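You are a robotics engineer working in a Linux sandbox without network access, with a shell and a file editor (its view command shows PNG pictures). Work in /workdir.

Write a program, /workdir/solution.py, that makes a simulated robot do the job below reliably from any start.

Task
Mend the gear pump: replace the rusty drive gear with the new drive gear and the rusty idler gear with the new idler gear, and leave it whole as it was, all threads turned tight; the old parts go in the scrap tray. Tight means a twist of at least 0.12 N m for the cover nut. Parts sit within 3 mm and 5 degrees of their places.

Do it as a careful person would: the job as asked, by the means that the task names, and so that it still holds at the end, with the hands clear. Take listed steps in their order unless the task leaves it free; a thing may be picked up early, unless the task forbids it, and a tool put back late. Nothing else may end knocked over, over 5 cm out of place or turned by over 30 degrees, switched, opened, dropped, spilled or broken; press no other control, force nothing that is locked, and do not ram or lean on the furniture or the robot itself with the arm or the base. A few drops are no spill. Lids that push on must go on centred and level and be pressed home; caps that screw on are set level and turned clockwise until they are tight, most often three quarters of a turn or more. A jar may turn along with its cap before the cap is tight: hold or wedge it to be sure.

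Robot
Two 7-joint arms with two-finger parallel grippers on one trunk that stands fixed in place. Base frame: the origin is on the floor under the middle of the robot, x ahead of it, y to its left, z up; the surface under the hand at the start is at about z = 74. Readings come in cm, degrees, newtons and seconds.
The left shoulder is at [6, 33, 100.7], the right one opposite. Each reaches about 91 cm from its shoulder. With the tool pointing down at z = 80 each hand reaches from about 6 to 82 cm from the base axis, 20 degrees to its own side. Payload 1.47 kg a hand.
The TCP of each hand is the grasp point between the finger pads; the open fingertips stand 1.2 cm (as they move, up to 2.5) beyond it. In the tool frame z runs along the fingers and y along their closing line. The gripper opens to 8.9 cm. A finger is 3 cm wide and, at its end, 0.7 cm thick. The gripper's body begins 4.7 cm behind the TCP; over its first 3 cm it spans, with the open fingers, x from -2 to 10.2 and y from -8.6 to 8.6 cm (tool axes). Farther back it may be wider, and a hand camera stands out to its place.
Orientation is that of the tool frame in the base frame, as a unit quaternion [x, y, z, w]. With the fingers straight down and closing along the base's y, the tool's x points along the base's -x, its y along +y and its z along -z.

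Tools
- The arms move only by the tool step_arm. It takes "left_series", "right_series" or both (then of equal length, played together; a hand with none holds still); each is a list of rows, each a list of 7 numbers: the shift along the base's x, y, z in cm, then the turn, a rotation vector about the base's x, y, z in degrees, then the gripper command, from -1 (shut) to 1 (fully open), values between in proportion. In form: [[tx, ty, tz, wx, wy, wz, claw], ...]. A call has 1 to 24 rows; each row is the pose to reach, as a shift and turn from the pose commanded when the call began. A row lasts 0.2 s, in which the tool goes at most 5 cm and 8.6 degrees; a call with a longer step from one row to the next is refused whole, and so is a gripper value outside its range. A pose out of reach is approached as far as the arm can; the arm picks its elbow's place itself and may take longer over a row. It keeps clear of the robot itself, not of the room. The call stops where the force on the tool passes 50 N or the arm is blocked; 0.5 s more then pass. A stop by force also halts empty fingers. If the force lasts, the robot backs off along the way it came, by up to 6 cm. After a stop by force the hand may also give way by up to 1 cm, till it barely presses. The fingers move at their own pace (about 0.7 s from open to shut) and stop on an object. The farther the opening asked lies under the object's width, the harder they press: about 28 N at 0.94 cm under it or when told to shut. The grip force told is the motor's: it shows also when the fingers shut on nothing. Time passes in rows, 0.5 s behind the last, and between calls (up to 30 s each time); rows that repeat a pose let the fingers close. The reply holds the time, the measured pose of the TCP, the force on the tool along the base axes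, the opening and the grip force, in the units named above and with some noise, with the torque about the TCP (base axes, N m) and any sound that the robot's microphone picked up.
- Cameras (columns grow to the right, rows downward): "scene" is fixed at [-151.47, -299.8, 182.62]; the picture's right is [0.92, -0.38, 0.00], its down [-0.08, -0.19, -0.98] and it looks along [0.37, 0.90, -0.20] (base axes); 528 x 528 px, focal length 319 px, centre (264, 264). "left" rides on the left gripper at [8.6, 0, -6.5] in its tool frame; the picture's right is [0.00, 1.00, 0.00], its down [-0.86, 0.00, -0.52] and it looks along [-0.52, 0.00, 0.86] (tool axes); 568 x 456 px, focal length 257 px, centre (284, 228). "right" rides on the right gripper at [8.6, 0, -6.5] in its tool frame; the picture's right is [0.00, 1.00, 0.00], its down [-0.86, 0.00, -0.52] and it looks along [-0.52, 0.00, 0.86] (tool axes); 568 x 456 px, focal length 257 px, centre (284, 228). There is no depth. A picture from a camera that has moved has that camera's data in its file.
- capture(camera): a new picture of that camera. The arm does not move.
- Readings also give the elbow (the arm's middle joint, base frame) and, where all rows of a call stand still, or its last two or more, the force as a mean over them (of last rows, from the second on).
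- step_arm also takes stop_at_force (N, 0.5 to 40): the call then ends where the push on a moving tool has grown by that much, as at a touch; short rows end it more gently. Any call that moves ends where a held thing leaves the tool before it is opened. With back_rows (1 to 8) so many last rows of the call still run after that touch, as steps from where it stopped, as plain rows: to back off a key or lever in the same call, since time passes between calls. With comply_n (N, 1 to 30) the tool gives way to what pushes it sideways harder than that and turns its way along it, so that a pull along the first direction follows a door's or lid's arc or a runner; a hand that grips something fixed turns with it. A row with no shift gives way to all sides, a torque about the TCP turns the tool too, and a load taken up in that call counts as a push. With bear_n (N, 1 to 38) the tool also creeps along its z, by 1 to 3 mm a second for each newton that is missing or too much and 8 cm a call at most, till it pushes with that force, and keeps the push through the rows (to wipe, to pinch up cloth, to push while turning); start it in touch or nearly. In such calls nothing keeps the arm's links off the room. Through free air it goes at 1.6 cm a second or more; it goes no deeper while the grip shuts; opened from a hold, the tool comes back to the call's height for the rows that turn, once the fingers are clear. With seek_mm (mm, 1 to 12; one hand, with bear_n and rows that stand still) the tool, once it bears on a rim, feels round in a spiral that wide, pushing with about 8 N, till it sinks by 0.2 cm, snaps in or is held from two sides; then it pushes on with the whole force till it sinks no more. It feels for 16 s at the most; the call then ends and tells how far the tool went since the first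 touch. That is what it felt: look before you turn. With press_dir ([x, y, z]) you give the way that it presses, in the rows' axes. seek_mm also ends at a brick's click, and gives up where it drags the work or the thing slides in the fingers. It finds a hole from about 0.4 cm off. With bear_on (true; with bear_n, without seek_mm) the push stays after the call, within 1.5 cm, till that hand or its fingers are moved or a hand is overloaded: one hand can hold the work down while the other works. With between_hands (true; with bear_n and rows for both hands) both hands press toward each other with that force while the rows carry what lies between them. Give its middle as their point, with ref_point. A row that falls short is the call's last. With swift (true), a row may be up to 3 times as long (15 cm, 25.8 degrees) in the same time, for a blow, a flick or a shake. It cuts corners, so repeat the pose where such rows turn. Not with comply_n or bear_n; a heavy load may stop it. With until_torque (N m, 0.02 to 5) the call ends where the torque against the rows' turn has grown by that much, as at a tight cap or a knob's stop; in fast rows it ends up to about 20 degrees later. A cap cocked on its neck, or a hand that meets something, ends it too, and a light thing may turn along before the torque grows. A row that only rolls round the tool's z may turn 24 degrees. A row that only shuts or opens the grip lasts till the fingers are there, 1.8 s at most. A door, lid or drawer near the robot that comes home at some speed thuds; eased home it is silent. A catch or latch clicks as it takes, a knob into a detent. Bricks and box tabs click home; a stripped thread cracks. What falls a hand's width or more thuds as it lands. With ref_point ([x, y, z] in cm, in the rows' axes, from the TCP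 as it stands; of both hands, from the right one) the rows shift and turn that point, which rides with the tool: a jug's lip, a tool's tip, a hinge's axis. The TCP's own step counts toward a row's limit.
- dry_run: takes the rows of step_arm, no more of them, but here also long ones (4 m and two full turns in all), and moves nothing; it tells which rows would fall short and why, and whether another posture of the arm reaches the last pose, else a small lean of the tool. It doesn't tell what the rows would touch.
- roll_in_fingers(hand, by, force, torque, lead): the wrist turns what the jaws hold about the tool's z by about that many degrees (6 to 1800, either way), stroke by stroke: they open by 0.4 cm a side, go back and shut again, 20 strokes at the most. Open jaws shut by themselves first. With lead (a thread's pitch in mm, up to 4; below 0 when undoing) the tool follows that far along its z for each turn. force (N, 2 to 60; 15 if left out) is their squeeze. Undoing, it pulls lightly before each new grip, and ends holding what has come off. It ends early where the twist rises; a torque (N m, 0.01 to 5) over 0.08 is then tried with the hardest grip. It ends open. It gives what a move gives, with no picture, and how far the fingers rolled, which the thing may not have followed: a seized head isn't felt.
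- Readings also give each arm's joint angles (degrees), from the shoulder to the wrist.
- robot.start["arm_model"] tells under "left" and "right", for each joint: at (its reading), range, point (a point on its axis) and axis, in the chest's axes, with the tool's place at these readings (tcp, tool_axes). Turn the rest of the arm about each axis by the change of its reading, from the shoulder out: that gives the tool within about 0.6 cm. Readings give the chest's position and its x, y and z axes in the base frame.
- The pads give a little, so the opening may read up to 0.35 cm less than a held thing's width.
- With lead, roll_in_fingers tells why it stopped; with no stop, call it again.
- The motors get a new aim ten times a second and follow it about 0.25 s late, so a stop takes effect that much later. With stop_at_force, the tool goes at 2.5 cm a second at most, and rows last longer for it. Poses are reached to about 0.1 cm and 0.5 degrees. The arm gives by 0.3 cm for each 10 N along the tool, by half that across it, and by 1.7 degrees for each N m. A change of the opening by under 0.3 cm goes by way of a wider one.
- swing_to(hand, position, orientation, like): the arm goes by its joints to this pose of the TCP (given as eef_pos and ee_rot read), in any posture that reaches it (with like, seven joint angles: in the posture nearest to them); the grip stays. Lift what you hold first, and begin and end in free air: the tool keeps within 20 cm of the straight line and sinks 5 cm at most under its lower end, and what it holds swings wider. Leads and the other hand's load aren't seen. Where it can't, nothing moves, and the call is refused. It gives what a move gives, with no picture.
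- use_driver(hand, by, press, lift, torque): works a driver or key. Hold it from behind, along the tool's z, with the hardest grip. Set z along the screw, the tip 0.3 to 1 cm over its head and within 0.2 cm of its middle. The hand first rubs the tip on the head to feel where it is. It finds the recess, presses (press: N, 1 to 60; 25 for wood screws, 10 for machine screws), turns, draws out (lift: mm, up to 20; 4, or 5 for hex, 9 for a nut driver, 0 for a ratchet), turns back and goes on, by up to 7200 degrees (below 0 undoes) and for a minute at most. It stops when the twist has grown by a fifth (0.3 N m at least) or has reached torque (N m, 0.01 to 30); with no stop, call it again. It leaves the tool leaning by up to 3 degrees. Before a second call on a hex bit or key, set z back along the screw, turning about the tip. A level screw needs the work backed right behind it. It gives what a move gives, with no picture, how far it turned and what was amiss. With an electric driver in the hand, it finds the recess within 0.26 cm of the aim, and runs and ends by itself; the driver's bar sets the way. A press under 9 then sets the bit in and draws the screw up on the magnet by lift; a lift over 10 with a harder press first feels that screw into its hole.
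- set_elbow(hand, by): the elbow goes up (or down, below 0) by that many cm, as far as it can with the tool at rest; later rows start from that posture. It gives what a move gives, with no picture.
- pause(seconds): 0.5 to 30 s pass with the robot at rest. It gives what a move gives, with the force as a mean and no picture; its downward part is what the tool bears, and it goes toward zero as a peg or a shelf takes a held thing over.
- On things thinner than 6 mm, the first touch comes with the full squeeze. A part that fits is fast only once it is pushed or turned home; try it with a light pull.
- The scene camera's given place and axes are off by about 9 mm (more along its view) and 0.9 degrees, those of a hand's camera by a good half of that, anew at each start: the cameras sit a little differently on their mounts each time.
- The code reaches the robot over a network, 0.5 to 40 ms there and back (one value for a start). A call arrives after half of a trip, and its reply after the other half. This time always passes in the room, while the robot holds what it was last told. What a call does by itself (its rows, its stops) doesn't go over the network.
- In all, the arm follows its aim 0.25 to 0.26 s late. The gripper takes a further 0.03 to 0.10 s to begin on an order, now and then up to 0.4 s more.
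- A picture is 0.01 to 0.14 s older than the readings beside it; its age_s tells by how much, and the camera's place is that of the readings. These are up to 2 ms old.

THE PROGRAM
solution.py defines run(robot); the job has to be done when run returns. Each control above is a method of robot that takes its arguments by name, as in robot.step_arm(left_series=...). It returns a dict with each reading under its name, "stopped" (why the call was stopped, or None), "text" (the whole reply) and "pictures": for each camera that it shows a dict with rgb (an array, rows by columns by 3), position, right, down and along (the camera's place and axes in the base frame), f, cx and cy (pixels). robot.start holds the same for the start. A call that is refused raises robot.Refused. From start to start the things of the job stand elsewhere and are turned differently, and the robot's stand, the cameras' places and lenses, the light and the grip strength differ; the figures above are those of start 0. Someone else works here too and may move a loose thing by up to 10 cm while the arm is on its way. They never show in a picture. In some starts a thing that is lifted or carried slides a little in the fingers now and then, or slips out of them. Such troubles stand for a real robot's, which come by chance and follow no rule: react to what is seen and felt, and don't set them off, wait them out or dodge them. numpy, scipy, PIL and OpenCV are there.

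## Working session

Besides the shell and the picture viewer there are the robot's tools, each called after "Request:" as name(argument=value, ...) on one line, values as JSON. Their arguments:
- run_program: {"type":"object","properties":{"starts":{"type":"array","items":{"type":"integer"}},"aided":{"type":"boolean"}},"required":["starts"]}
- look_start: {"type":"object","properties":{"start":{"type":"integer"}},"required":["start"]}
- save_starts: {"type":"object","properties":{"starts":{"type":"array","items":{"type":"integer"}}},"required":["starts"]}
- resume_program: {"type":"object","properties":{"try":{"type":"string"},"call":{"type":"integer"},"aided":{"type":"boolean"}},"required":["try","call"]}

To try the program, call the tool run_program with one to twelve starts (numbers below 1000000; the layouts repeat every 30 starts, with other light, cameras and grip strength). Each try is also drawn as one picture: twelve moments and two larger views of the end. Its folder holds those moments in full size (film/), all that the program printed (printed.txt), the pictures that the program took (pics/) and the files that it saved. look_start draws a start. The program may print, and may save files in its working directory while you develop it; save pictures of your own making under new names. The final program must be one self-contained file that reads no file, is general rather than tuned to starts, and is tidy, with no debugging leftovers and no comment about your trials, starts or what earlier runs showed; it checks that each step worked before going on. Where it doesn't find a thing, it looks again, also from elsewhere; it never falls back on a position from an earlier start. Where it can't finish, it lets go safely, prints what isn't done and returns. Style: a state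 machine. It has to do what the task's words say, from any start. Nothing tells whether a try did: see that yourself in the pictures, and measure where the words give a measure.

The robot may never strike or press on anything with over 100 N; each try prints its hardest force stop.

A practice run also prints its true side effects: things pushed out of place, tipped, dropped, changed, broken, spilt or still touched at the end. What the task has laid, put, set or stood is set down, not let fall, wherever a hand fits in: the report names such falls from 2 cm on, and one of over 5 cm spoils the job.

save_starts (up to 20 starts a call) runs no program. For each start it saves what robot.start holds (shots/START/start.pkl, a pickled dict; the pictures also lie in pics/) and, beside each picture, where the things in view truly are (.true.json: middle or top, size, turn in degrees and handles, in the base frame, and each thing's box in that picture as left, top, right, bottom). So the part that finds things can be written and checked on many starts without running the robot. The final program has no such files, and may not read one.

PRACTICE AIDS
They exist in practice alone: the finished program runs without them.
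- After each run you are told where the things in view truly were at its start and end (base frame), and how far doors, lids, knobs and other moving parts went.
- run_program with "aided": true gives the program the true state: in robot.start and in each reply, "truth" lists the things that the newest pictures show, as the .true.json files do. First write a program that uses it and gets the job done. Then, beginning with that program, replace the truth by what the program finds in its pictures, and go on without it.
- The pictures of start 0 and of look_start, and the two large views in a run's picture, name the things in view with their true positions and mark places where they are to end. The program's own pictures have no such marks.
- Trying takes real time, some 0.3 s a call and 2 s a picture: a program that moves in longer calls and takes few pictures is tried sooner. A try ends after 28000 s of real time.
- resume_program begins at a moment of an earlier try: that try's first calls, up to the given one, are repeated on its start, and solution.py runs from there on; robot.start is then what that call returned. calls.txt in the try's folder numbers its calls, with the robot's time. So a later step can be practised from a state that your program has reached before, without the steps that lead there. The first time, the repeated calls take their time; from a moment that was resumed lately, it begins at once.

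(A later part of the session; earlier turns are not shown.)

```bash
cd /workdir/dev; cat p4_hand.py p5_scene.py
```

```text
# ------------------------------------------------------------------- motion

DOWN = np.diag([-1.0, 1.0, -1.0])
FULL_OPENING = 8.9
ARM_LENGTH, WRIST_BACK, WRIST_ASIDE = 64.8, 24.7, 7.6
TWIST_LIMIT, LEAN_LIMIT = 150.0, 64.0
ROW_SHIFT, ROW_TURN, ROW_ROLL = 4.5, 8.0, 23.0


class Trouble(Exception):
    """A step did not work out; the state machine looks again and decides what to do."""


class NoWay(Trouble):
    """No hand can get to where it is needed."""


def leaning(toward, angle):
    """The rotation vector that points the fingers so many degrees toward a level direction."""
    return np.cross(unit([toward[0], toward[1], 0.0]), Z) * angle


def backed(tool, distance):
    return shifted(tool, -distance * tool[:3, 2])


def lifted(p, height):
    return shifted(p, Z * height)


def shares(count):
    """The ends of so many equal steps from 0 to 1."""
    count = max(1, int(np.ceil(count - 1e-6)))
    return np.arange(1, count + 1) / count


def difference(goal, p):
    """The shift and turn that take a pose to a goal."""
    return np.r_[goal[:3, 3] - p[:3, 3], rotvec(goal @ inv(p))]


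def nearest_on_way(poses, tool):
    way = [nudged(a, difference(b, a) * f) for a, b in zip(poses, poses[1:]) for f in (0, *shares(20))]
    return min(way, key=lambda p: np.linalg.norm(difference(tool, p) * (1, 1, 1, 0.1, 0.1, 0.1)))


@lru_cache(maxsize=None)
def hand_points(opening):
    """Points all over the fingers, the gripper's body, its camera and the wrist, in the tool's frame."""
    mix = shares(4)[:, None, None, None]
    fingers = [(block[:, None] * mix + block[None] * (1 - mix)).reshape(-1, 3) for block in finger_blocks(opening)]
    span = 6.3 + 0.26 * opening
    body = np.mgrid[-2:2:3j, -span:span:11j, -7.7:-4.7:2j].reshape(3, -1).T
    camera = np.mgrid[3:10.4:6j, -2.6:2.6:4j, -10:-4.7:3j].reshape(3, -1).T
    plug = np.mgrid[-5.6:-3:2j, -1.9:1.9:3j, -11.5:-7.8:2j].reshape(3, -1).T
    wrist = np.array([(x, y, z) for x, y in circle(4.8, corners=16) for z in np.arange(-9, -27, -2.5)])
    points = np.vstack([*fingers, body, camera, plug, wrist])
    return points[np.unique(np.round(points / 0.45), axis=0, return_index=True)[1]]


class Hand:
    """One arm with its gripper and camera.

    Its twist is the roll of the tool from the middle of the wrist's range, where the camera
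    points away from the shoulder.
    """

    def __init__(self, robot, side, readings):
        self.robot, self.side, self.readings = robot, side, readings
        self.sign = 1 if side == "left" else -1
        self.shoulder = np.array([6.0, 33.0 * self.sign, 0.0]) + readings["chest position"]
        self.mount = Mount()
        self.aim, self.asked, self.settled = self.tool, self.opening, True
        self.part, self.grip, self.deliveries = None, None, 0
        self.parked, self.adrift, self.view = False, False, None

    def read(self, name):
        return np.array(self.readings[f"{self.side}_{name}"], float)

    @property
    def tool(self):
        return pose(self.read("eef_pos"), Rotation.from_quat(self.read("ee_rot")).as_matrix())

    @property
    def opening(self):
        return float(self.read("opening"))

    @property
    def force(self):
        """The force on the tool, as a mean where the last call gave one."""
        return self.read("mean force" if f"{self.side}_mean force" in self.readings else "contact_force")

    def note(self, reply):
        self.readings.update(reply)

    def check_load(self, way=()):
        """Notice a part that has left the fingers; it will have done so about two rows back along the way."""
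        if self.part and self.opening < self.grip.width - 0.6:
            part, self.part, way = self.part, None, [*way, self.tool]
            row = np.argmin([self.miss(p)[0] for p in way[:-1]] or [0])
            part.pose, part.where = way[max(0, row - 2)] @ part.pose, "lost"
            raise Trouble(f"the {part.name} slipped out of the fingers")

    def rest(self):
        if not self.settled:
            self.note(self.robot.pause(seconds=0.5))
            self.settled = True
            self.check_load()

    def look(self):
        self.rest()
        self.view = View(self.robot.capture(camera=self.side)["pictures"][self.side], self.mount, self.opening)
        return self.view

    def shape(self, opening):
        """Points on the hand and on what it holds, in the tool's frame."""
        if self.part:
            return np.vstack([hand_points(self.grip.width), apply(self.part.pose, self.part.model.corners)])
        return hand_points(round(opening, 1))

    def posed(self, place, twist, lean=(0, 0, 0)):
        """The tool at a place with a twist, leaning from straight down by a level rotation vector."""
        return pose(place, rot(lean) @ rot(Z * (heading(place - self.shoulder) + 180 + twist)) @ DOWN)

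    def twist_and_lean(self, tool):
        lean = swing(-Z, tool[:3, 2])
        yaw = heading((lean.T @ tool[:3, :3] @ DOWN)[:, 0])
        return wrap(yaw - 180 - heading(tool[:3, 3] - self.shoulder)), rotvec(lean)

    def spare_reach(self, tool):
        """How much farther the arm could stretch at this pose."""
        axis, out = tool[:3, 2], tool[:3, 3] - WRIST_BACK * tool[:3, 2] - self.shoulder
        return ARM_LENGTH - np.linalg.norm(out - WRIST_ASIDE * unit(out - (out @ axis) * axis))

    def strain(self, *tools):
        """How awkward it is to go from here to these poses; infinite if they are out of reach."""
        twist, lean = self.twist_and_lean(tools[0])
        spare = min(self.spare_reach(tool) for tool in tools)
        if abs(twist) > TWIST_LIMIT or spare < 0.5 or np.linalg.norm(lean) > LEAN_LIMIT:
            return np.inf
        turn = abs(twist - self.twist_and_lean(self.aim)[0])
        camera_under = max(0.0, -tools[0][2, 0])
        stretched_or_folded = max(0.0, 4 - spare, spare - 34)
        return turn / 300 + (twist / 200) ** 2 + lean @ lean / 40 ** 2 + 3 * camera_under + 0.4 * stretched_or_folded

    def serves(self, place):
        """Whether the hand can work at this pose with its fingers straight down."""
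        return flat_distance(place[:3, 3], self.shoulder) < 66

    def path(self, *stations):
        """Poses a row apart along straight lines between stations, with the wrist within its range."""
        poses = []
        for start, goal in zip(stations, stations[1:]):
            (twist, lean0), (twist1, lean1) = self.twist_and_lean(start), self.twist_and_lean(goal)
            turn, shift = twist1 - twist, goal[:3, 3] - start[:3, 3]
            if np.linalg.norm(rotvec(goal @ inv(start))) < 20:
                turn = wrap(turn)

            def at(share, rolled):
                return self.posed(start[:3, 3] + shift * share, twist + rolled, lean0 + (lean1 - lean0) * share)

            for count in range(len(shares(np.linalg.norm(shift) / ROW_SHIFT)), 99):
                gliding = np.clip(turn, -4.0 * count, 4.0 * count)
                leg = [at(f, gliding * f) for f in (0, *shares(count))]
                if all(np.linalg.norm(rotvec(b @ inv(a))) < ROW_TURN for a, b in zip(leg, leg[1:])):
                    break
            roll, middle = turn - gliding, count // 2
            rolling = [spun(leg[middle], -roll * f) for f in shares(abs(roll) / ROW_ROLL) if roll]
            poses += leg[1:middle + 1] + rolling + [spun(p, -roll) for p in leg[middle + 1:]]
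        return poses

    def rows(self, poses, openings=None):
        rows, turn = [], np.zeros(3)
        for p, opening in zip(poses, openings or [self.asked] * len(poses)):
            short = rotvec(p @ inv(self.aim))
            turn = min(short, short - 360 * unit(short), key=lambda t: np.linalg.norm(t - turn))
            claw = np.clip(2 * opening / FULL_OPENING - 1, -1, 1)
            rows.append([float(v) for v in (*(p[:3, 3] - self.aim[:3, 3]), *turn, claw)])
        return rows

    def miss(self, goal):
        return np.linalg.norm(goal[:3, 3] - self.tool[:3, 3]), np.linalg.norm(rotvec(goal @ inv(self.tool)))

    def send(self, poses, openings=None, **options):
        """Play up to 24 poses as rows; returns why the call was stopped, or None."""
        reply = self.robot.step_arm(**{f"{self.side}_series": self.rows(poses, openings)}, **options)
        dropped_in_full_swing = "left the tool" in (reply["stopped"] or "")
        self.note(self.robot.pause(seconds=0.5) if dropped_in_full_swing else reply)
        self.asked = openings[-1] if openings else self.asked
        way, (off, askew) = [self.aim, *poses], self.miss(poses[-1])
        astray = reply["stopped"] or (off > 0.3 or askew > 0.9 if self.adrift else off > 0.7 or askew > 3)
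        if not astray:
            self.aim = poses[-1]
        elif "row's line" in (reply["stopped"] or ""):
            self.aim = nearest_on_way(way, self.tool)
        else:
            self.aim = self.tool
        self.settled = len(poses) > 2 and all(np.allclose(p, poses[-1]) for p in poses[-3:]) and not astray
        self.parked = False
        self.check_load(way)
        return reply["stopped"]

    def can_follow(self, poses):
        sparse = poses[::-1][::1 + len(poses) // 24][::-1]
        return "every row is in reach" in self.robot.dry_run(**{f"{self.side}_series": self.rows(sparse)})

    def move(self, *stations):
        """Go along straight lines through free air."""
        poses = self.path(self.aim, *stations)
        while poses:
            batch, poses = poses[:24], poses[24:]
            stopped = self.send(batch)
            off, askew = self.miss(batch[-1])
            if stopped or not self.adrift and (off > 0.9 or askew > 4):
                raise Trouble(f"the {self.side} hand fell {off:.1f} cm and {askew:.0f} degrees short ({stopped})")
        self.adrift = False

    def raise_elbow(self):
        """Bring the elbow back up if it has swung out sideways."""
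        _, lift, swivel = np.sin(np.radians(self.read("joint angles")[:3]))
        if abs(lift * swivel) > 0.3:
            self.note(self.robot.set_elbow(hand=self.side, by=15))
            self.check_load()

    def untangle(self, goal):
        """Go to a pose high in free air by the joints, into the plain elbow-up posture."""
        like = [-self.sign * heading(goal[:3, 3] - self.shoulder), 15, 0, 100, 0, 70,
                self.sign * self.twist_and_lean(goal)[0]]
        try:
            self.note(self.robot.swing_to(hand=self.side, position=goal[:3, 3].tolist(), like=[float(j) for j in like],
                                          orientation=Rotation.from_matrix(goal[:3, :3]).as_quat().tolist()))
        except self.robot.Refused:
            return self.move(goal)
        self.aim = goal if self.miss(goal)[0] < 0.7 else self.tool
        self.settled = self.parked = False
        self.check_load()

    def feel(self, goal, force, pace=0.3):
        """Go slowly to a pose, pace cm a row; returns whether something was touched on the way."""
        step = difference(goal, self.aim)
        count = max(np.linalg.norm(step[:3]) / pace, np.linalg.norm(step[3:]) / ROW_TURN)
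        poses = [nudged(self.aim, step * f) for f in shares(count)]
        return any(self.send(poses[k:k + 24], stop_at_force=force) for k in range(0, len(poses), 24))

    def seek(self, force):
        """Press the held part down and feel round until it sinks. That leaves the arm's own aim in doubt."""
        self.send([self.aim] * 2, bear_n=force, seek_mm=4, press_dir=[0, 0, -1])
        self.aim, self.adrift = self.tool, True

    def slide(self, way, force):
        """Shift the tool slowly while it presses down. That too leaves the arm's own aim in doubt."""
        poses = [shifted(self.aim, way * f) for f in (0, 0, 0, *shares(np.linalg.norm(way) / 0.3))]
        self.send(poses, bear_n=force, press_dir=[0, 0, -1], stop_at_force=force + 12)
        self.aim, self.adrift = self.tool, True

    def set_fingers(self, opening):
        self.send([self.aim] * 2, [opening] * 2)

    def take(self, part, grip, lying):
        """Shut the fingers on a part that lies at a pose."""
        self.set_fingers(0.0)
        if abs(self.opening - grip.width) > 0.35:
            found = self.opening
            self.set_fingers(grip.clear)
            raise Trouble(f"the fingers shut to {found:.1f} cm on the {part.name}, not to {grip.width:.1f}")
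        left_free_by_pads = difference(inv(self.tool) @ lying, inv(grip.tool)) * (1, 0, 1, 0, 1, 0)
        part.pose, part.where = nudged(inv(grip.tool), left_free_by_pads), "hand"
        self.part, self.grip, self.deliveries = part, grip, 0

    def release(self, where):
        part, self.part = self.part, None
        part.pose, part.where = self.tool @ part.pose, where
        self.set_fingers(self.grip.clear)

# ---------------------------------------------------------------- the scene

CRUISE_Z = 13.5
Grip = namedtuple("Grip", "tool pinch width clear cost mounts")


def make_grip(pinch, yaw, lean, width, depth, cost=0.0, mounts=True):
    """A grip in a part's frame: the fingertips reach by depth past the point that they pinch."""
    tool = backed(pose(pinch, rot(Z * yaw) @ rot(Y * lean) @ DOWN), fingertip(width) - depth)
    return Grip(tool, pinch, width, width + 1.5, cost, mounts)


@lru_cache(maxsize=None)
def grips(kind):
    """The ways to hold a part. After one that doesn't let it be mounted, it is set down and gripped anew."""
    if kind in ("plate", "cover"):
        by_top = [make_grip(Z * height + Y * aside, yaw, 0, FLANGE_W, 0, cost + 4 * abs(aside))
                  for yaw in (90, 270) for height, cost in ((0.17, 0.0), (0.45, 4.0)) for aside in (0, -1.3, 1.3)]
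        upturned = [make_grip(Z * (COVER_H - 0.2), yaw, 180, FLANGE_W, 0, 0.0, False) for yaw in (90, 270)]
        return by_top + upturned * (kind == "cover")
    if kind == "nut":
        by_top = [make_grip(Z * (0.35 + np.sin(np.radians(abs(lean)))), yaw, lean, NUT_FLATS, 0, abs(lean) / 8)
                  for yaw in range(0, 360, 60) for lean in range(-30, 31, 15)]
        across = [make_grip(Z * 1.7, yaw, lean, 1.85, 0.45, cost, False)
                  for yaw in range(30, 360, 60) for lean, cost in ((75, 6.0), (-75, 14.0))]
        return by_top + across
    floor = TEETH_H / 2 + (0.5 if kind == "drive" else 0.3)
    heights = {lean: floor + np.abs(compass(lean)) @ (0.8, 1.2, 0) for lean in range(-45, 46, 15)}
    by_top = [make_grip(Z * height, yaw, lean, 2 * SHAFT_R, 0.8, abs(lean) / 20)
              for yaw in range(0, 360, 15) for lean, height in heights.items()]
    across = [make_grip(Z * height, yaw, lean, width, depth, cost + 4 * (lean != 60), False)
              for height, width, depth, cost in ((-0.3, 4.0, 1.2, 1.0), (-2.9, 2 * SHAFT_R, 0.9, 4.0))
              for yaw in range(15, 360, 30) for lean in (60, 75, 90, 105, 120, -75, -90, -105, -120)]
    return by_top + across


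END_GRIPS = [Grip(backed(pose((0, -4.2 * end, COVER_H / 2), rot(X * -90 * end) @ rot(Z * roll)), fingertip(COVER_H)),
                  np.array((0, -5.5 * end, COVER_H / 2)), COVER_H, COVER_H + 2.5, 0.0, False)
             for end in (1, -1) for roll in (0, 180)]


class Part:
    """A loose part. Its pose is in the base frame, or in the tool's frame while a hand holds it.

    It is in one of these: pump, stud (a nut not yet tight), bench (set aside), tray, loose, hand or lost.
    """

    def __init__(self, name, kind, seat, fitted=True):
        self.name, self.kind, self.model, self.seat = name, kind, MODELS[kind], seat
        self.pose, self.where = (seat, "pump") if fitted else (None, "lost")
        self.is_gear, self.is_flat = kind in GEAR_TOP, kind in ("plate", "cover")
        self.is_rusty = self.is_gear and fitted
        self.least_agreement = 0.29 if self.is_gear else 0.35 if self.is_flat else 0.4
        self.missed, self.fumbles = 0, []

    @property
    def middle(self):
        return apply(self.pose, np.zeros(3) if self.is_gear else Z * self.model.solids[0].z1 / 2)

    def fumbled(self, tool):
        """Whether a grip with the tool about here has failed before."""
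        return any(np.linalg.norm((tool - old)[:3, 3]) < 1.0 and abs(tool[:3, 1] @ old[:3, 1]) > 0.94
                   for old in self.fumbles)

    def guises(self, place):
        """The poses that are as good as this one: either end of a nut on its side may become its top."""
        on_side = self.kind == "nut" and abs(place[2, 2]) < 0.7
        return [place, place @ pose(Z * NUT_H, rot(X * 180))] if on_side else [place]

    def spins(self, place):
        """A pose turned about the part's axis in small steps: through a tooth, a face, or a few degrees."""
        step = 5 if self.is_gear else 2 if self.is_flat else 10
        return [spun(place, step * k) for k in (0, 1, -1, 2, -2, 3)]

    def turns(self, tilt):
        """The ways to hold the part with its axis so far from upright, when the tool only pitches and yaws."""
        level = DOWN @ self.pose[:3, :3]
        ways = [swing(level[:, 2], rot(Y * angle) @ Z) @ level for angle in {tilt, -tilt}]
        ways = [way for way in ways if angle_between(way @ self.pose[2, :3], -Z) < LEAN_LIMIT]
        return [rot(Z * yaw) @ way for way in ways for yaw in range(0, 360, 30)]


class Scene:
    """What is known of the bench and the things on it."""
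    NEAR = 2.0

    def __init__(self):
        self.level = 74.0
        self.pump, self.fixtures, self.parts, self.bare, self.inland = None, {}, [], None, None

    def set_pump(self, pump):
        """Lay out the parts of the closed pump, and the two new gears that are yet to be found."""
        self.pump, self.level = pump, pump[2, 3]
        self.nuts = [Part("cover nut", "nut", pump @ pose((0, y, LID_Z))) for y in (STUD_Y, -STUD_Y)]
        self.cover = Part("pump cover", "cover", pump @ pose(Z * (DECK_Z + PLATE_H)))
        self.plate = Part("wear plate", "plate", pump @ pose(Z * DECK_Z))
        seats = {"drive": pump @ pose((0, BORE_Y, DECK_Z - TEETH_H / 2)),
                 "idler": pump @ pose((0, -BORE_Y, DECK_Z - TEETH_H / 2), rot(Z * 15))}
        self.rusty = [Part(f"rusty {kind} gear", kind, seat) for kind, seat in seats.items()]
        self.new = [Part(f"new {kind} gear", kind, seat, fitted=False) for kind, seat in seats.items()]
        self.parts = [*self.nuts, self.cover, self.plate, *self.rusty, *self.new]

    def placed(self, without=None):
        return [p for p in self.parts if p is not without and p.where not in ("hand", "lost")]

    def things(self, without=None):
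        """The model and pose of all that stands on the bench."""
        return ([(MODELS["body"], self.pump)] * (self.pump is not None)
                + [(MODELS[name], where) for name, where in self.fixtures.items()]
                + [(p.model, p.pose) for p in self.placed(without)])

    def gaps(self, shape, tools, without=None):
        """How near a shape comes to the bench and to each thing, over some poses of the tool."""
        points = np.vstack([apply(tool, shape) for tool in tools])
        return np.array([min(points[:, 2].min() - self.level, self.NEAR)]
                        + [model.gap(apply(inv(where), points), self.NEAR) for model, where in self.things(without)])

    def crowding(self, shape, tools):
        """A cost for coming near things; infinite for touching one."""
        gaps = self.gaps(shape, tools)
        return np.inf if gaps.min() < 0.08 else (0.5 / (gaps + 0.25) - 0.5 / (self.NEAR + 0.25)).sum()

    def rise_to_cruise(self, shape, tool):
        """How far the tool has to go up to be over all that stands on the bench, but for the leaflet."""
        return max(0.0, self.level + CRUISE_Z - apply(tool, shape)[:, 2].min())

    def over_pump(self, spot, margin=0.0):
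        return bool((np.abs(apply(inv(self.pump), spot)[:2]) < np.add((5.0, 8.5), margin)).all())

    def room_in_tray(self, points):
        """How far the points are inside the tray's walls."""
        return ((6.1, 8.6) - np.abs(apply(inv(self.fixtures["tray"]), points)[:, :2]).max(0)).min()

    def floors(self, spot, radius):
        """The heights of the level surfaces near a spot, on which a fallen part may lie."""
        heights = [0.0]
        if self.over_pump(spot, radius):
            heights += [1.0, DECK_Z + PLATE_H * (self.plate.where == "pump") + COVER_H * (self.cover.where == "pump")]
        for name, height in (("tray", TRAY_FLOOR), ("rack", 3.5)):
            if MODELS[name].gap(apply(inv(self.fixtures[name]), [spot + Z * 0.2]), radius) < radius / 2:
                heights.append(height)
        return heights

    def could_rest(self, part, place):
        """Whether a small part at this pose would lie on something, and not inside the pump or a fixture."""
        solid = [(MODELS[name], where) for name, where in self.fixtures.items()]
        if part.kind == "nut" and flat_distance(place[:3, 3], part.seat[:3, 3]) > 0.45 or place[2, 3] < self.level + 4:
            solid.append((MODELS["body"], self.pump))
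        middle = apply(place, [Z * NUT_H / 2 * (part.kind == "nut")])
        inside = any(model.gap(apply(inv(where), middle), 1.0) < -model.margin for model, where in solid)
        return self.gaps(part.model.corners, [place], part).min() < 0.6 and not inside

    def move_fixture(self, name, place):
        """Note a new pose of a loose fixture and of what lies in it; returns whether it differs much from the last."""
        old, corners = self.fixtures[name], MODELS[name].corners
        place = self.fixtures[name] = spun(place, 180 * (place[:3, 0] @ old[:3, 0] < 0))
        for part in self.parts:
            if part.where == name:
                part.pose = place @ inv(old) @ part.pose
        return np.abs(apply(place, corners) - apply(old, corners)).max() > 0.8

    def drags(self, part):
        """The best few level shifts that take a part into the open, each with a cost."""
        shape, ways = apply(part.pose, part.model.corners) + Z * 0.2, []
        before = self.gaps(shape, [np.eye(4)], part)
        for toward in range(0, 360, 30):
            gaps = [self.gaps(shape, [pose(far * compass(toward))], part) for far in (1, 2.5, 4, 5.5, 7)]
            pushing = (before.clip(None, 0.3) - np.min(gaps[:4], axis=0)).clip(0).sum()
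            inland = self.inland[tuple(bench_cells(part.middle + 5 * compass(toward)))]
            ways.append((10 * pushing - np.sum(gaps) / 2 + max(0.0, 12 - inland), 4.5 * compass(toward)))
        return sorted(ways, key=lambda way: way[0])[:3]

    def whereabouts(self, part):
        """What it means for the job that a part has been found in its present pose."""
        off = inv(part.seat) @ part.pose
        if np.hypot(*off[:2, 3]) < 0.45 and off[2, 2] > 0.99 and off[2, 3] < (1.15 if part.kind == "nut" else 0.4):
            return "stud" if part.kind == "nut" else "pump"
        if part.is_gear:
            inside = self.room_in_tray(apply(part.pose, part.model.corners)) > -0.3
            return "tray" if part.is_rusty and inside else "loose"
        upright = part.pose[2, 2] > 0.999 and part.pose[2, 3] < self.level + 0.3
        in_the_open = self.gaps(part.model.corners, [part.pose], part)[1:].min() > 0.95 * self.NEAR
        return "bench" if upright and in_the_open else "loose"

    def seats(self, part):
        """The poses in which a part fits. An idler's teeth have to go between those of the drive gear."""
        if part.is_flat:
            return [part.seat]
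        mesh = -heading(self.new[0].pose[:3, 0]) + heading(self.pump[:3, 0]) if part.kind == "idler" else 0.0
        return [spun(part.seat, mesh + angle) for angle in range(0, 360, 30)]

    def free_places(self, part, turn, shoulders):
        """The best few poses with this turn for a part on bare bench within reach, each with a cost."""
        grid, free = bench_grid(self.level), (self.bare > 0).astype(np.uint8)
        for model, where in self.things():
            cv2.fillConvexPoly(free, hull(bench_cells(apply(where, model.corners))[:, ::-1]).astype(np.int32), 0)
        for gear in self.placed():
            if gear.is_gear and gear.where == "loose":
                berth = 4 if gear.pose[2, 2] > 0.9 else 7
                free[np.linalg.norm((grid - gear.pose[:3, 3])[..., :2], axis=2) < berth] = 0
        clear = 0.5 * ndimage.distance_transform_edt(free)
        roomy = clear[::3, ::3] > 2.5
        spots, inland = grid[::3, ::3][roomy], self.inland[::3, ::3][roomy]
        cells = bench_cells(spots[:, None] + part.model.corners @ turn.T)
        room = clear[cells[..., 0], cells[..., 1]].min(1)
        reach = np.array([np.linalg.norm((spots - shoulder)[:, :2], axis=1) for shoulder in shoulders])
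        costs = (np.linalg.norm(spots - self.pump[:3, 3], axis=1) / 8 - room.clip(0, 6 if part.is_flat else 8)
                 + (reach.max(0) - 55).clip(0) / 3 + (36 - reach.min(0)).clip(0) / 2
                 + (22 - inland).clip(0) / 2)
        return [(costs[k], resting(part.model, turn, spots[k])) for k in np.argsort(costs)
                if room[k] > 2.5 and reach[:, k].max() < 65][:12:4]

    def tray_places(self, gear, turn):
        """The best few poses with this turn for a gear on the tray's floor, each with a cost.

        The first gear leaves room for the second.
        """
        tray, places = self.fixtures["tray"], []
        near = [p for p in self.placed() if flat_distance(p.pose[:3, 3], tray[:3, 3]) < 15]
        floor = np.array([(x, y, TRAY_FLOOR) for x in np.arange(-3, 3.1, 1.5) for y in np.arange(-5.6, 5.7, 1.4)])
        for spot in apply(tray, floor):
            place = resting(gear.model, turn, spot)
            fallen = np.vstack([apply(p, gear.model.corners) for p in (place, laid_flat(place))])
            walls = self.room_in_tray(fallen)
            if walls > 0.4:
                room = min([walls] + [p.model.gap(apply(inv(p.pose), fallen), 4) - 0.3 for p in near])
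                apart = np.linalg.norm(apply(tray, floor)[:, None, :2] - fallen[:, :2], axis=2).min(1)
                left = np.minimum(apart, ((6.1, 8.6) - np.abs(floor[:, :2])).min(1)).max()
                selfish = 3 * max(0.0, 4.2 - left) * all(p.where != "tray" for p in near)
                places.append((1 / max(room, 0.2) + 4 * max(0.0, 0.2 - room) + selfish, place))
        return sorted(places, key=lambda p: p[0])[:2]


def laid_flat(place):
    return pose(place[:3, 3], swing(place[:3, 2], place[:3, 2] * (1, 1, 0)) @ place[:3, :3])
```

```bash
cd /workdir/dev; sed -n 1,370p p6_job.py
```

```text
# -------------------------------------------------------- the state machine

TIGHT = 0.12
FIRST_TOUCH = {"drive": 2.9, "idler": 2.9, "plate": 4.6, "cover": 3.8, "nut": 1.4}
THREAD_START = 0.95


class Repair:
    """Each state is a method that does one step, checks it and returns the next state."""
    SEEN = 0.35
    PATIENCE = 8

    def __init__(self, robot):
        self.robot, self.scene = robot, Scene()
        readings = dict(robot.start)
        self.hands = self.left, self.right = [Hand(robot, side, readings) for side in ("left", "right")]
        self.views = [View(readings["pictures"][hand.side], hand.mount, hand.opening) for hand in self.hands]
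        self.jobs, self.skipped, self.setbacks = None, [], 0
        self.dice = np.random.default_rng(0)

    def run(self, state):
        while state:
            try:
                state = state()
            except Exception as trouble:
                print(f"In {state.__name__}: {trouble}")
                self.setbacks += 1
                state = self.recover if self.setbacks <= self.PATIENCE else self.finish

    @property
    def part(self):
        return self.jobs[0][0]

    @property
    def goal(self):
        return self.jobs[0][1]

    @property
    def holder(self):
        return next((hand for hand in self.hands if hand.part), None)

    def other(self, hand):
        return self.right if hand is self.left else self.left

    # -- getting about

    def go(self, hand, goal, then=()):
        """Travel to a pose by the lowest clear way; returns whether there is one."""
        scene, shape = self.scene, hand.shape(FULL_OPENING)
        needed = scene.gaps(shape, [hand.aim, goal]).clip(None, 1.8) - 0.2
        near = flat_distance(hand.aim[:3, 3], goal[:3, 3]) < 3 and np.linalg.norm(rotvec(goal @ inv(hand.aim))) < 10
        routes = [[]] if near else []
        for extra, pull in ((0, 0), (0, 6), (4, 0), (2, 12), (9, 3), (7, 12), (16, 16)):
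            tops = [lifted(p, scene.rise_to_cruise(shape, p)) for p in (hand.aim, goal)]
            overs = [shifted(p, Z * extra + pull * unit((hand.shoulder - p[:3, 3]) * (1, 1, 0))) for p in tops]
            routes.append([tops[0], *overs, tops[1]])
        for route in routes:
            stations = [hand.aim, *route, goal]
            stations = [b for a, b in zip(stations, stations[1:]) if not np.allclose(a, b)] or [goal]
            poses = hand.path(hand.aim, *stations)
            if (scene.gaps(shape, poses) >= needed).all() and hand.can_follow(poses + hand.path(goal, *then)):
                hand.asked = hand.asked if hand.part else FULL_OPENING
                hand.move(*stations)
                hand.raise_elbow()
                return True
        return False

    def approach(self, options):
        """Take the cheapest of some (cost, hand, hover pose, final pose, note) that can be reached.

        After repeated setbacks the choice is shuffled. The hand ends at the hover pose; returns it and the note.
        """
        shuffle = 0.7 * max(0, self.setbacks - 1)
        options = sorted((o for o in options if np.isfinite(o[0])), key=lambda o: o[0] + shuffle * self.dice.random())
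        for fresh in (False, True):
            for hand in dict.fromkeys(o[1] for o in options):
                self.park(self.other(hand))
                if fresh:
                    self.park(hand, afresh=True)
                for _, _, hover, final, note in [o for o in options if o[1] is hand][:8]:
                    if self.go(hand, hover, then=[final]):
                        return hand, note
        raise NoWay("no hand has a clear way there")

    def park(self, hand, afresh=False):
        """Take a hand out of the other's way, and sort out its posture if that has gone askew."""
        goal = hand.posed(np.array([42.0, 48.0 * hand.sign, self.scene.level + 31]), 0)
        high = hand.aim[2, 3] > goal[2, 3]
        if not hand.parked and not (afresh and high) and not self.go(hand, goal):
            hand.move(lifted(hand.aim, max(0.0, goal[2, 3] - hand.aim[2, 3])))
            afresh = True
        if afresh or abs(hand.read("joint angles")[2]) > 45:
            hand.untangle(goal)
        hand.parked = True

    def withdraw(self, hand):
        """Go straight up, away from whatever the fingers have been at. A load that is stuck stays behind."""
        rise = min(7.0, self.scene.rise_to_cruise(hand.shape(hand.asked), hand.aim))
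        top = lifted(hand.aim, rise)
        if rise > 0.1 and hand.part and hand.feel(top, 15, pace=0.5):
            hand.release("lost")
        if rise > 0.1 and not hand.part:
            hand.move(top)

    def nearest_hand(self, spot):
        return min(self.hands, key=lambda h: flat_distance(spot, h.shoulder) - 12 * (h is self.left) + 5 * h.parked)

    # -- looking

    def peer(self, hand, target, distance, count):
        """Pictures of a point from different sides."""
        views, shape = [], hand.shape(FULL_OPENING)
        tools = [backed(hand.posed(target, twist, leaning(target - hand.shoulder, lean)), distance + farther)
                 for twist in range(-135, 136, 30) for lean in (0, 15, 30) for farther in (0, 6)]
        costs = [self.scene.crowding(shape, [tool]) + np.linalg.norm(tool[:3, 3] - target) / 2 for tool in tools]
        for _ in range(count):
            sides = [view.camera[:3, 3] - target for view in views]
            apart = [min([40] + [angle_between((t @ CAMERA)[:3, 3] - target, side) for side in sides]) for t in tools]
            self.approach([(cost + hand.strain(tool) - angle / 5, hand, tool, tool, None)
                           for cost, tool, angle in zip(costs, tools, apart)])
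            views.append(hand.look())
        return views

    def overview(self, hand, x, y, twist=-140):
        """A picture from high over a point of the bench; the usual twist looks away from the robot."""
        tools = [hand.posed(np.array([x - back, y, self.scene.level + 28]), twist * hand.sign) for back in (0, 5, 10)]
        self.approach([(20 * k, hand, tool, tool, None) for k, tool in enumerate(tools)])
        return hand.look()

    def sweep(self):
        """Pictures of the whole bench, from places that differ from one try to the next."""
        shift = 3.0 * (self.setbacks % 3)
        return [self.overview(hand, x + shift, y * hand.sign, twist)
                for hand in self.hands for x, y, twist in ((42, 25, -140), (42, 0, -140), (46, 12, 0))]

    def confirm(self, part, place, score):
        if score < part.least_agreement:
            part.where = "lost"
            raise Trouble(f"the {part.name} is not where it was")
        part.pose = place

    def sight(self, hand, part):
        """Check in a new picture that a loose part is where it is thought to be, and note just how it lies."""
        views, others = [hand.look()], self.scene.things(without=part)
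        starts = [part.pose] + search(part.model, views, part.spins(part.pose), 1.2, 0.1, 1.5, others)[:2]
        self.confirm(part, *best_fit(part.model, views, starts, LEVEL, others))

    def fit_on_seat(self, views, part, near):
        starts = [lifted(place, height) for height in (0, -0.4, 0.4) for place in part.spins(near)]
        return best_fit(part.model, views, starts, SEATED, self.scene.things(without=part))

    def sight_fitted(self, hand, part):
        """Check in a new picture that a part is in line with its seat; returns how high over it."""
        self.confirm(part, *self.fit_on_seat([hand.look()], part, part.pose))
        height = max(0.0, part.pose[2, 3] - part.seat[2, 3])
        part.pose = pose(part.seat[:3, 3] + Z * height, rot(Z * heading(part.pose[:3, 0])))
        return height

    def load_has_slid(self, hand):
        """Check in a new picture whether the held part has slid down or tilted between the pads."""
        view, part = hand.look(), hand.part
        pinch, closing = pose(apply(part.pose, hand.grip.pinch)), view.tool[:3, 1]
        level = unit(np.cross(closing, Z))
        pitched = [view.tool @ pinch @ pose(turn=rot(Y * a)) @ inv(pinch) @ part.pose for a in range(-28, 29, 7)]
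        rough = search(part.model, [view], pitched, 1.5, 0.12, 1.5, plane=(np.cross(closing, level), 0.1 * level))
        spin = 0.5 + 6 * np.abs(part.pose[:3, 2]) * part.is_gear
        starts = [part.pose] + [inv(view.tool) @ p for p in rough[:3]]
        place, score = best_fit(part.model, [view], starts, (0.1, 0.05, 0.1, spin[0], 3.0, spin[2]), held=True)
        ends = [Z * z for z in (part.model.corners[:, 2].min(), 0)] if part.is_gear else part.model.corners
        slid = score >= self.SEEN and np.linalg.norm(apply(place, ends) - apply(part.pose, ends), axis=1).max() > 0.33
        if slid:
            part.pose = place
        return slid

    def track(self, name, views):
        """Fit a loose fixture where it stood and where it may have been shifted to; returns the better fit."""
        old = self.scene.fixtures[name]
        same = fit(MODELS[name], views, old, LEVEL, (4, 3, 2, 2))
        shifted_to = home_in(MODELS[name], views, [nudged(old, np.r_[0, 0, 0, Z * a]) for a in range(-27, 28, 9)], 12)
        return shifted_to if shifted_to[1] > same[1] + 0.05 else same

    def tray_has_moved(self, hand):
        """Check in the hand's last picture where the tray stands; if that is in doubt, look with a free hand."""
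        scene, old = self.scene, self.scene.fixtures["tray"]
        tray, score = self.track("tray", [hand.view])
        if score < self.SEEN or flat_distance(tray[:3, 3], old[:3, 3]) > 1.0:
            views = self.peer(self.other(hand) if hand.part else hand, old[:3, 3], 22, 2)
            tray, score = find_fixture("tray", views, old[:3, 3], 16)
            if score < 0.25:
                raise Trouble("the scrap tray is not to be seen")
        return scene.move_fixture("tray", tray)

    def candidates(self, views, part, spot, radius):
        """The (kind, pose, agreement) of what looks most like the part on each surface near a spot."""
        scene, others = self.scene, self.scene.things()
        for height in scene.floors(spot, radius) if self.jobs else [0.0]:
            if part.is_gear:
                yield find_gear(views, spot + Z * height, radius, others)
            elif part.kind == "nut":
                yield part.kind, *find_nut(views, spot + Z * height, radius, others)
            elif height == 0:
                yield part.kind, *find_flat(part.model, views, spot, radius + 8, others)
        if self.jobs and scene.over_pump(spot, radius):
            for height in (0, 0.7, 1.4) if part.kind == "nut" else (0,):
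                yield part.kind, *self.fit_on_seat(views, part, lifted(part.seat, height))
            if part.kind != "nut":
                yield part.kind, *find_cocked(part.model, views, [spun(part.seat, a) for a in (-10, 0, 10)], others)

    def examine(self, spot, radius, wanted):
        """Look closely round a spot on the bench; returns whether one of the wanted parts is there."""
        scene = self.scene
        height = 7 if self.jobs and scene.over_pump(spot) else 4
        try:
            views = self.peer(self.nearest_hand(spot), spot + Z * height, 9 + radius, 3)
        except NoWay:
            return False
        self.views += views
        for name, reach in (("tray", 22), ("leaflet", 26)) if self.jobs else ():
            if flat_distance(spot, scene.fixtures[name][:3, 3]) < reach:
                place, score = self.track(name, views)
                if score > 0.42:
                    scene.move_fixture(name, place)
        for _ in range(3):
            part = self.identify(views, wanted[0], spot, radius)
            if part is None or part in wanted:
                return part is not None
            views = [view.apart_from([(part.model, part.pose)]) for view in views]
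        return False

    def identify(self, views, sought, spot, radius):
        """Which of the parts that are like the sought one shows best near a spot, if any. Notes where it lies."""
        scene = self.scene
        for kind, place, score in sorted(self.candidates(views, sought, spot, radius), key=lambda c: -c[2]):
            least = 0.45 if scene.over_pump(place[:3, 3]) else sought.least_agreement
            if score < least - 0.03 * min(sought.missed, 2):
                continue
            for part in scene.placed():
                if (np.abs((place - part.pose)[:3, 3]) < (0.7, 0.7, 0.4)).all():
                    return part
            adrift = ("lost", "loose", "tray") if sought.is_gear and self.jobs else ("lost",)
            parts = [p for p in scene.parts
                     if p.kind == kind and p.where in adrift and (not self.jobs or colour_fits(views, p, place))]
            if parts and (sought.is_flat or scene.could_rest(parts[0], place)):
                part = parts[0]
                if kind == "cover":
                    place = right_way_round(views, place)
                elif kind == "plate":
                    place = spun(place, 180 * (place[:3, 0] @ part.pose[:3, 0] < 0))
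                part.pose = place
                part.where = scene.whereabouts(part)
                return part
        return None

    def clues(self, part):
        """Spots where a lost part may be, with radii; each is worked out only when those before have failed."""
        scene = self.scene
        last = np.r_[part.pose[:2, 3], scene.level]

        def suspects(views):
            if part.is_flat:
                spots = [spot_flat(part.model, views, last, 35, scene.things())[:3, 3]]
            else:
                spots = strangers(views, scene.things(), scene.level, scene.inland)[:6]
            spots = sorted(filter(self.within_reach, spots), key=lambda spot: flat_distance(spot, last))
            return [(spot, 2.5) for spot in spots]

        yield last, 4.0
        yield from suspects(self.views[-3:])[:3]
        yield from sorted(((p[:3, 3], 8.0) for p in (scene.pump, scene.fixtures["tray"])),
                          key=lambda clue: flat_distance(clue[0], last))
        yield from suspects(self.sweep())
        yield from ((apply(scene.fixtures["rack"], Y * y), 7.0) for y in (7, -7))

    def within_reach(self, spot):
        return min(flat_distance(spot, hand.shoulder) for hand in self.hands) < 78

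    # -- states: finding things

    def find_pump(self):
        scene = self.scene
        found = [f for view in self.views for f in find_pump(view, scene.level)]
        for hand in self.hands:
            self.park(hand, afresh=True)
        if max([0] + [score for _, score in found]) < 0.62 or self.setbacks:
            self.views = self.sweep()
            found = [f for view in self.views for f in find_pump(view, scene.level)]
        if not found:
            raise Trouble("the pump is not to be seen")
        scene.set_pump(max(found, key=lambda f: f[1])[0])
        return self.calibrate

    def calibrate(self):
        """Work out how each camera sits, and where exactly the pump stands."""
        scene = self.scene
        for hand in (self.right, self.left):
            x, y, _ = middle = scene.pump[:3, 3]
            wide = self.overview(hand, x - 6, y + 16 * hand.sign)
            views = self.peer(hand, middle + Z * 7, 12, 4) + [wide]
            pump, score = calibrate(views, scene.pump)
            if score < 0.5:
                raise Trouble(f"the {hand.side} camera's pictures don't agree with the pump")
            hand.mount.known = True
            scene.set_pump(pump)
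            self.views = [wide] + self.views + views[:-1]
        return self.survey

    def survey(self):
        """Find the tray, the rack, the leaflet, the free bench and the new gears."""
        scene = self.scene
        if self.setbacks:
            self.views = self.sweep() + self.views[:4]
        scene.fixtures.clear()
        for name, offset in (("leaflet", 22 * X), ("tray", -5 * Y), ("rack", -5 * Y)):
            rest = [view.apart_from(scene.things()) for view in self.views[:6 if self.setbacks else 4]]
            scene.fixtures[name], score = find_fixture(name, rest, scene.pump[:3, 3] + offset, 36)
            if score < 0.4 - 0.05 * self.setbacks:
                raise Trouble(f"the {name} is not to be seen")
        scene.bare = bare_bench(self.views, scene.level)
        scene.inland = inland(scene.bare)
        spots = list(filter(self.within_reach, strangers(self.views, scene.things(), scene.level, scene.inland)))[:6]
        for spot in sorted(spots[:2], key=lambda s: self.nearest_hand(s).parked) + spots[2:]:
            wanted = [gear for gear in scene.new if gear.where == "lost"]
            if wanted and all(flat_distance(spot, g.pose[:3, 3]) > 4 for g in scene.new if g not in wanted):
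                self.examine(spot, 2.5, wanted)
        for gear in scene.new:
            gear.missed += gear.where == "lost"
        if any(gear.where == "lost" for gear in scene.new):
            raise Trouble("a new gear is not to be seen")
        for name in ("tray", "rack"):
            scene.fixtures[name], _ = fit(MODELS[name], self.views, scene.fixtures[name], LEVEL, (3, 2, 2))
        self.jobs = ([(part, "bench") for part in (*scene.nuts, scene.cover, scene.plate)]
                     + [(gear, "tray") for gear in scene.rusty]
                     + [(part, "pump") for part in (*scene.new, scene.plate, scene.cover, *scene.nuts)])
        self.setbacks = 0
        return self.choose

    def hunt(self):
        """Find a part that has been moved or dropped: first round its last place, then all over the bench."""
        part, self.views = self.part, []
        if any(self.examine(spot, radius, [part]) for spot, radius in self.clues(part)):
            return self.choose
        part.missed += 1
        if self.goal == "tray" and part.missed > 1:
            self.skipped.append(self.jobs.pop(0))
            return self.choose
        raise Trouble(f"the {part.name} is not to be seen")

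    # -- states: the work

    def choose(self):
        """Decide the next step from where the part in question is, and where it has to go."""
        while self.jobs and self.part.where == self.goal:
            self.jobs.pop(0)
            self.setbacks = 0
        if not self.jobs or self.setbacks > self.PATIENCE:
            return self.finish
        part, hand = self.part, self.holder
        if part.where == "lost":
            return self.hunt
        if part.kind == "nut" and part.where in ("pump", "stud"):
            return self.tighten if self.goal == "pump" else self.unscrew
        if not hand:
            return self.pick_up
        hand.deliveries += 1
        if hand.deliveries > 5:
            return self.let_go
        if part.is_flat and not hand.grip.mounts:
            return self.hand_over
        if self.goal == "tray" and hand.deliveries <= 3:
```

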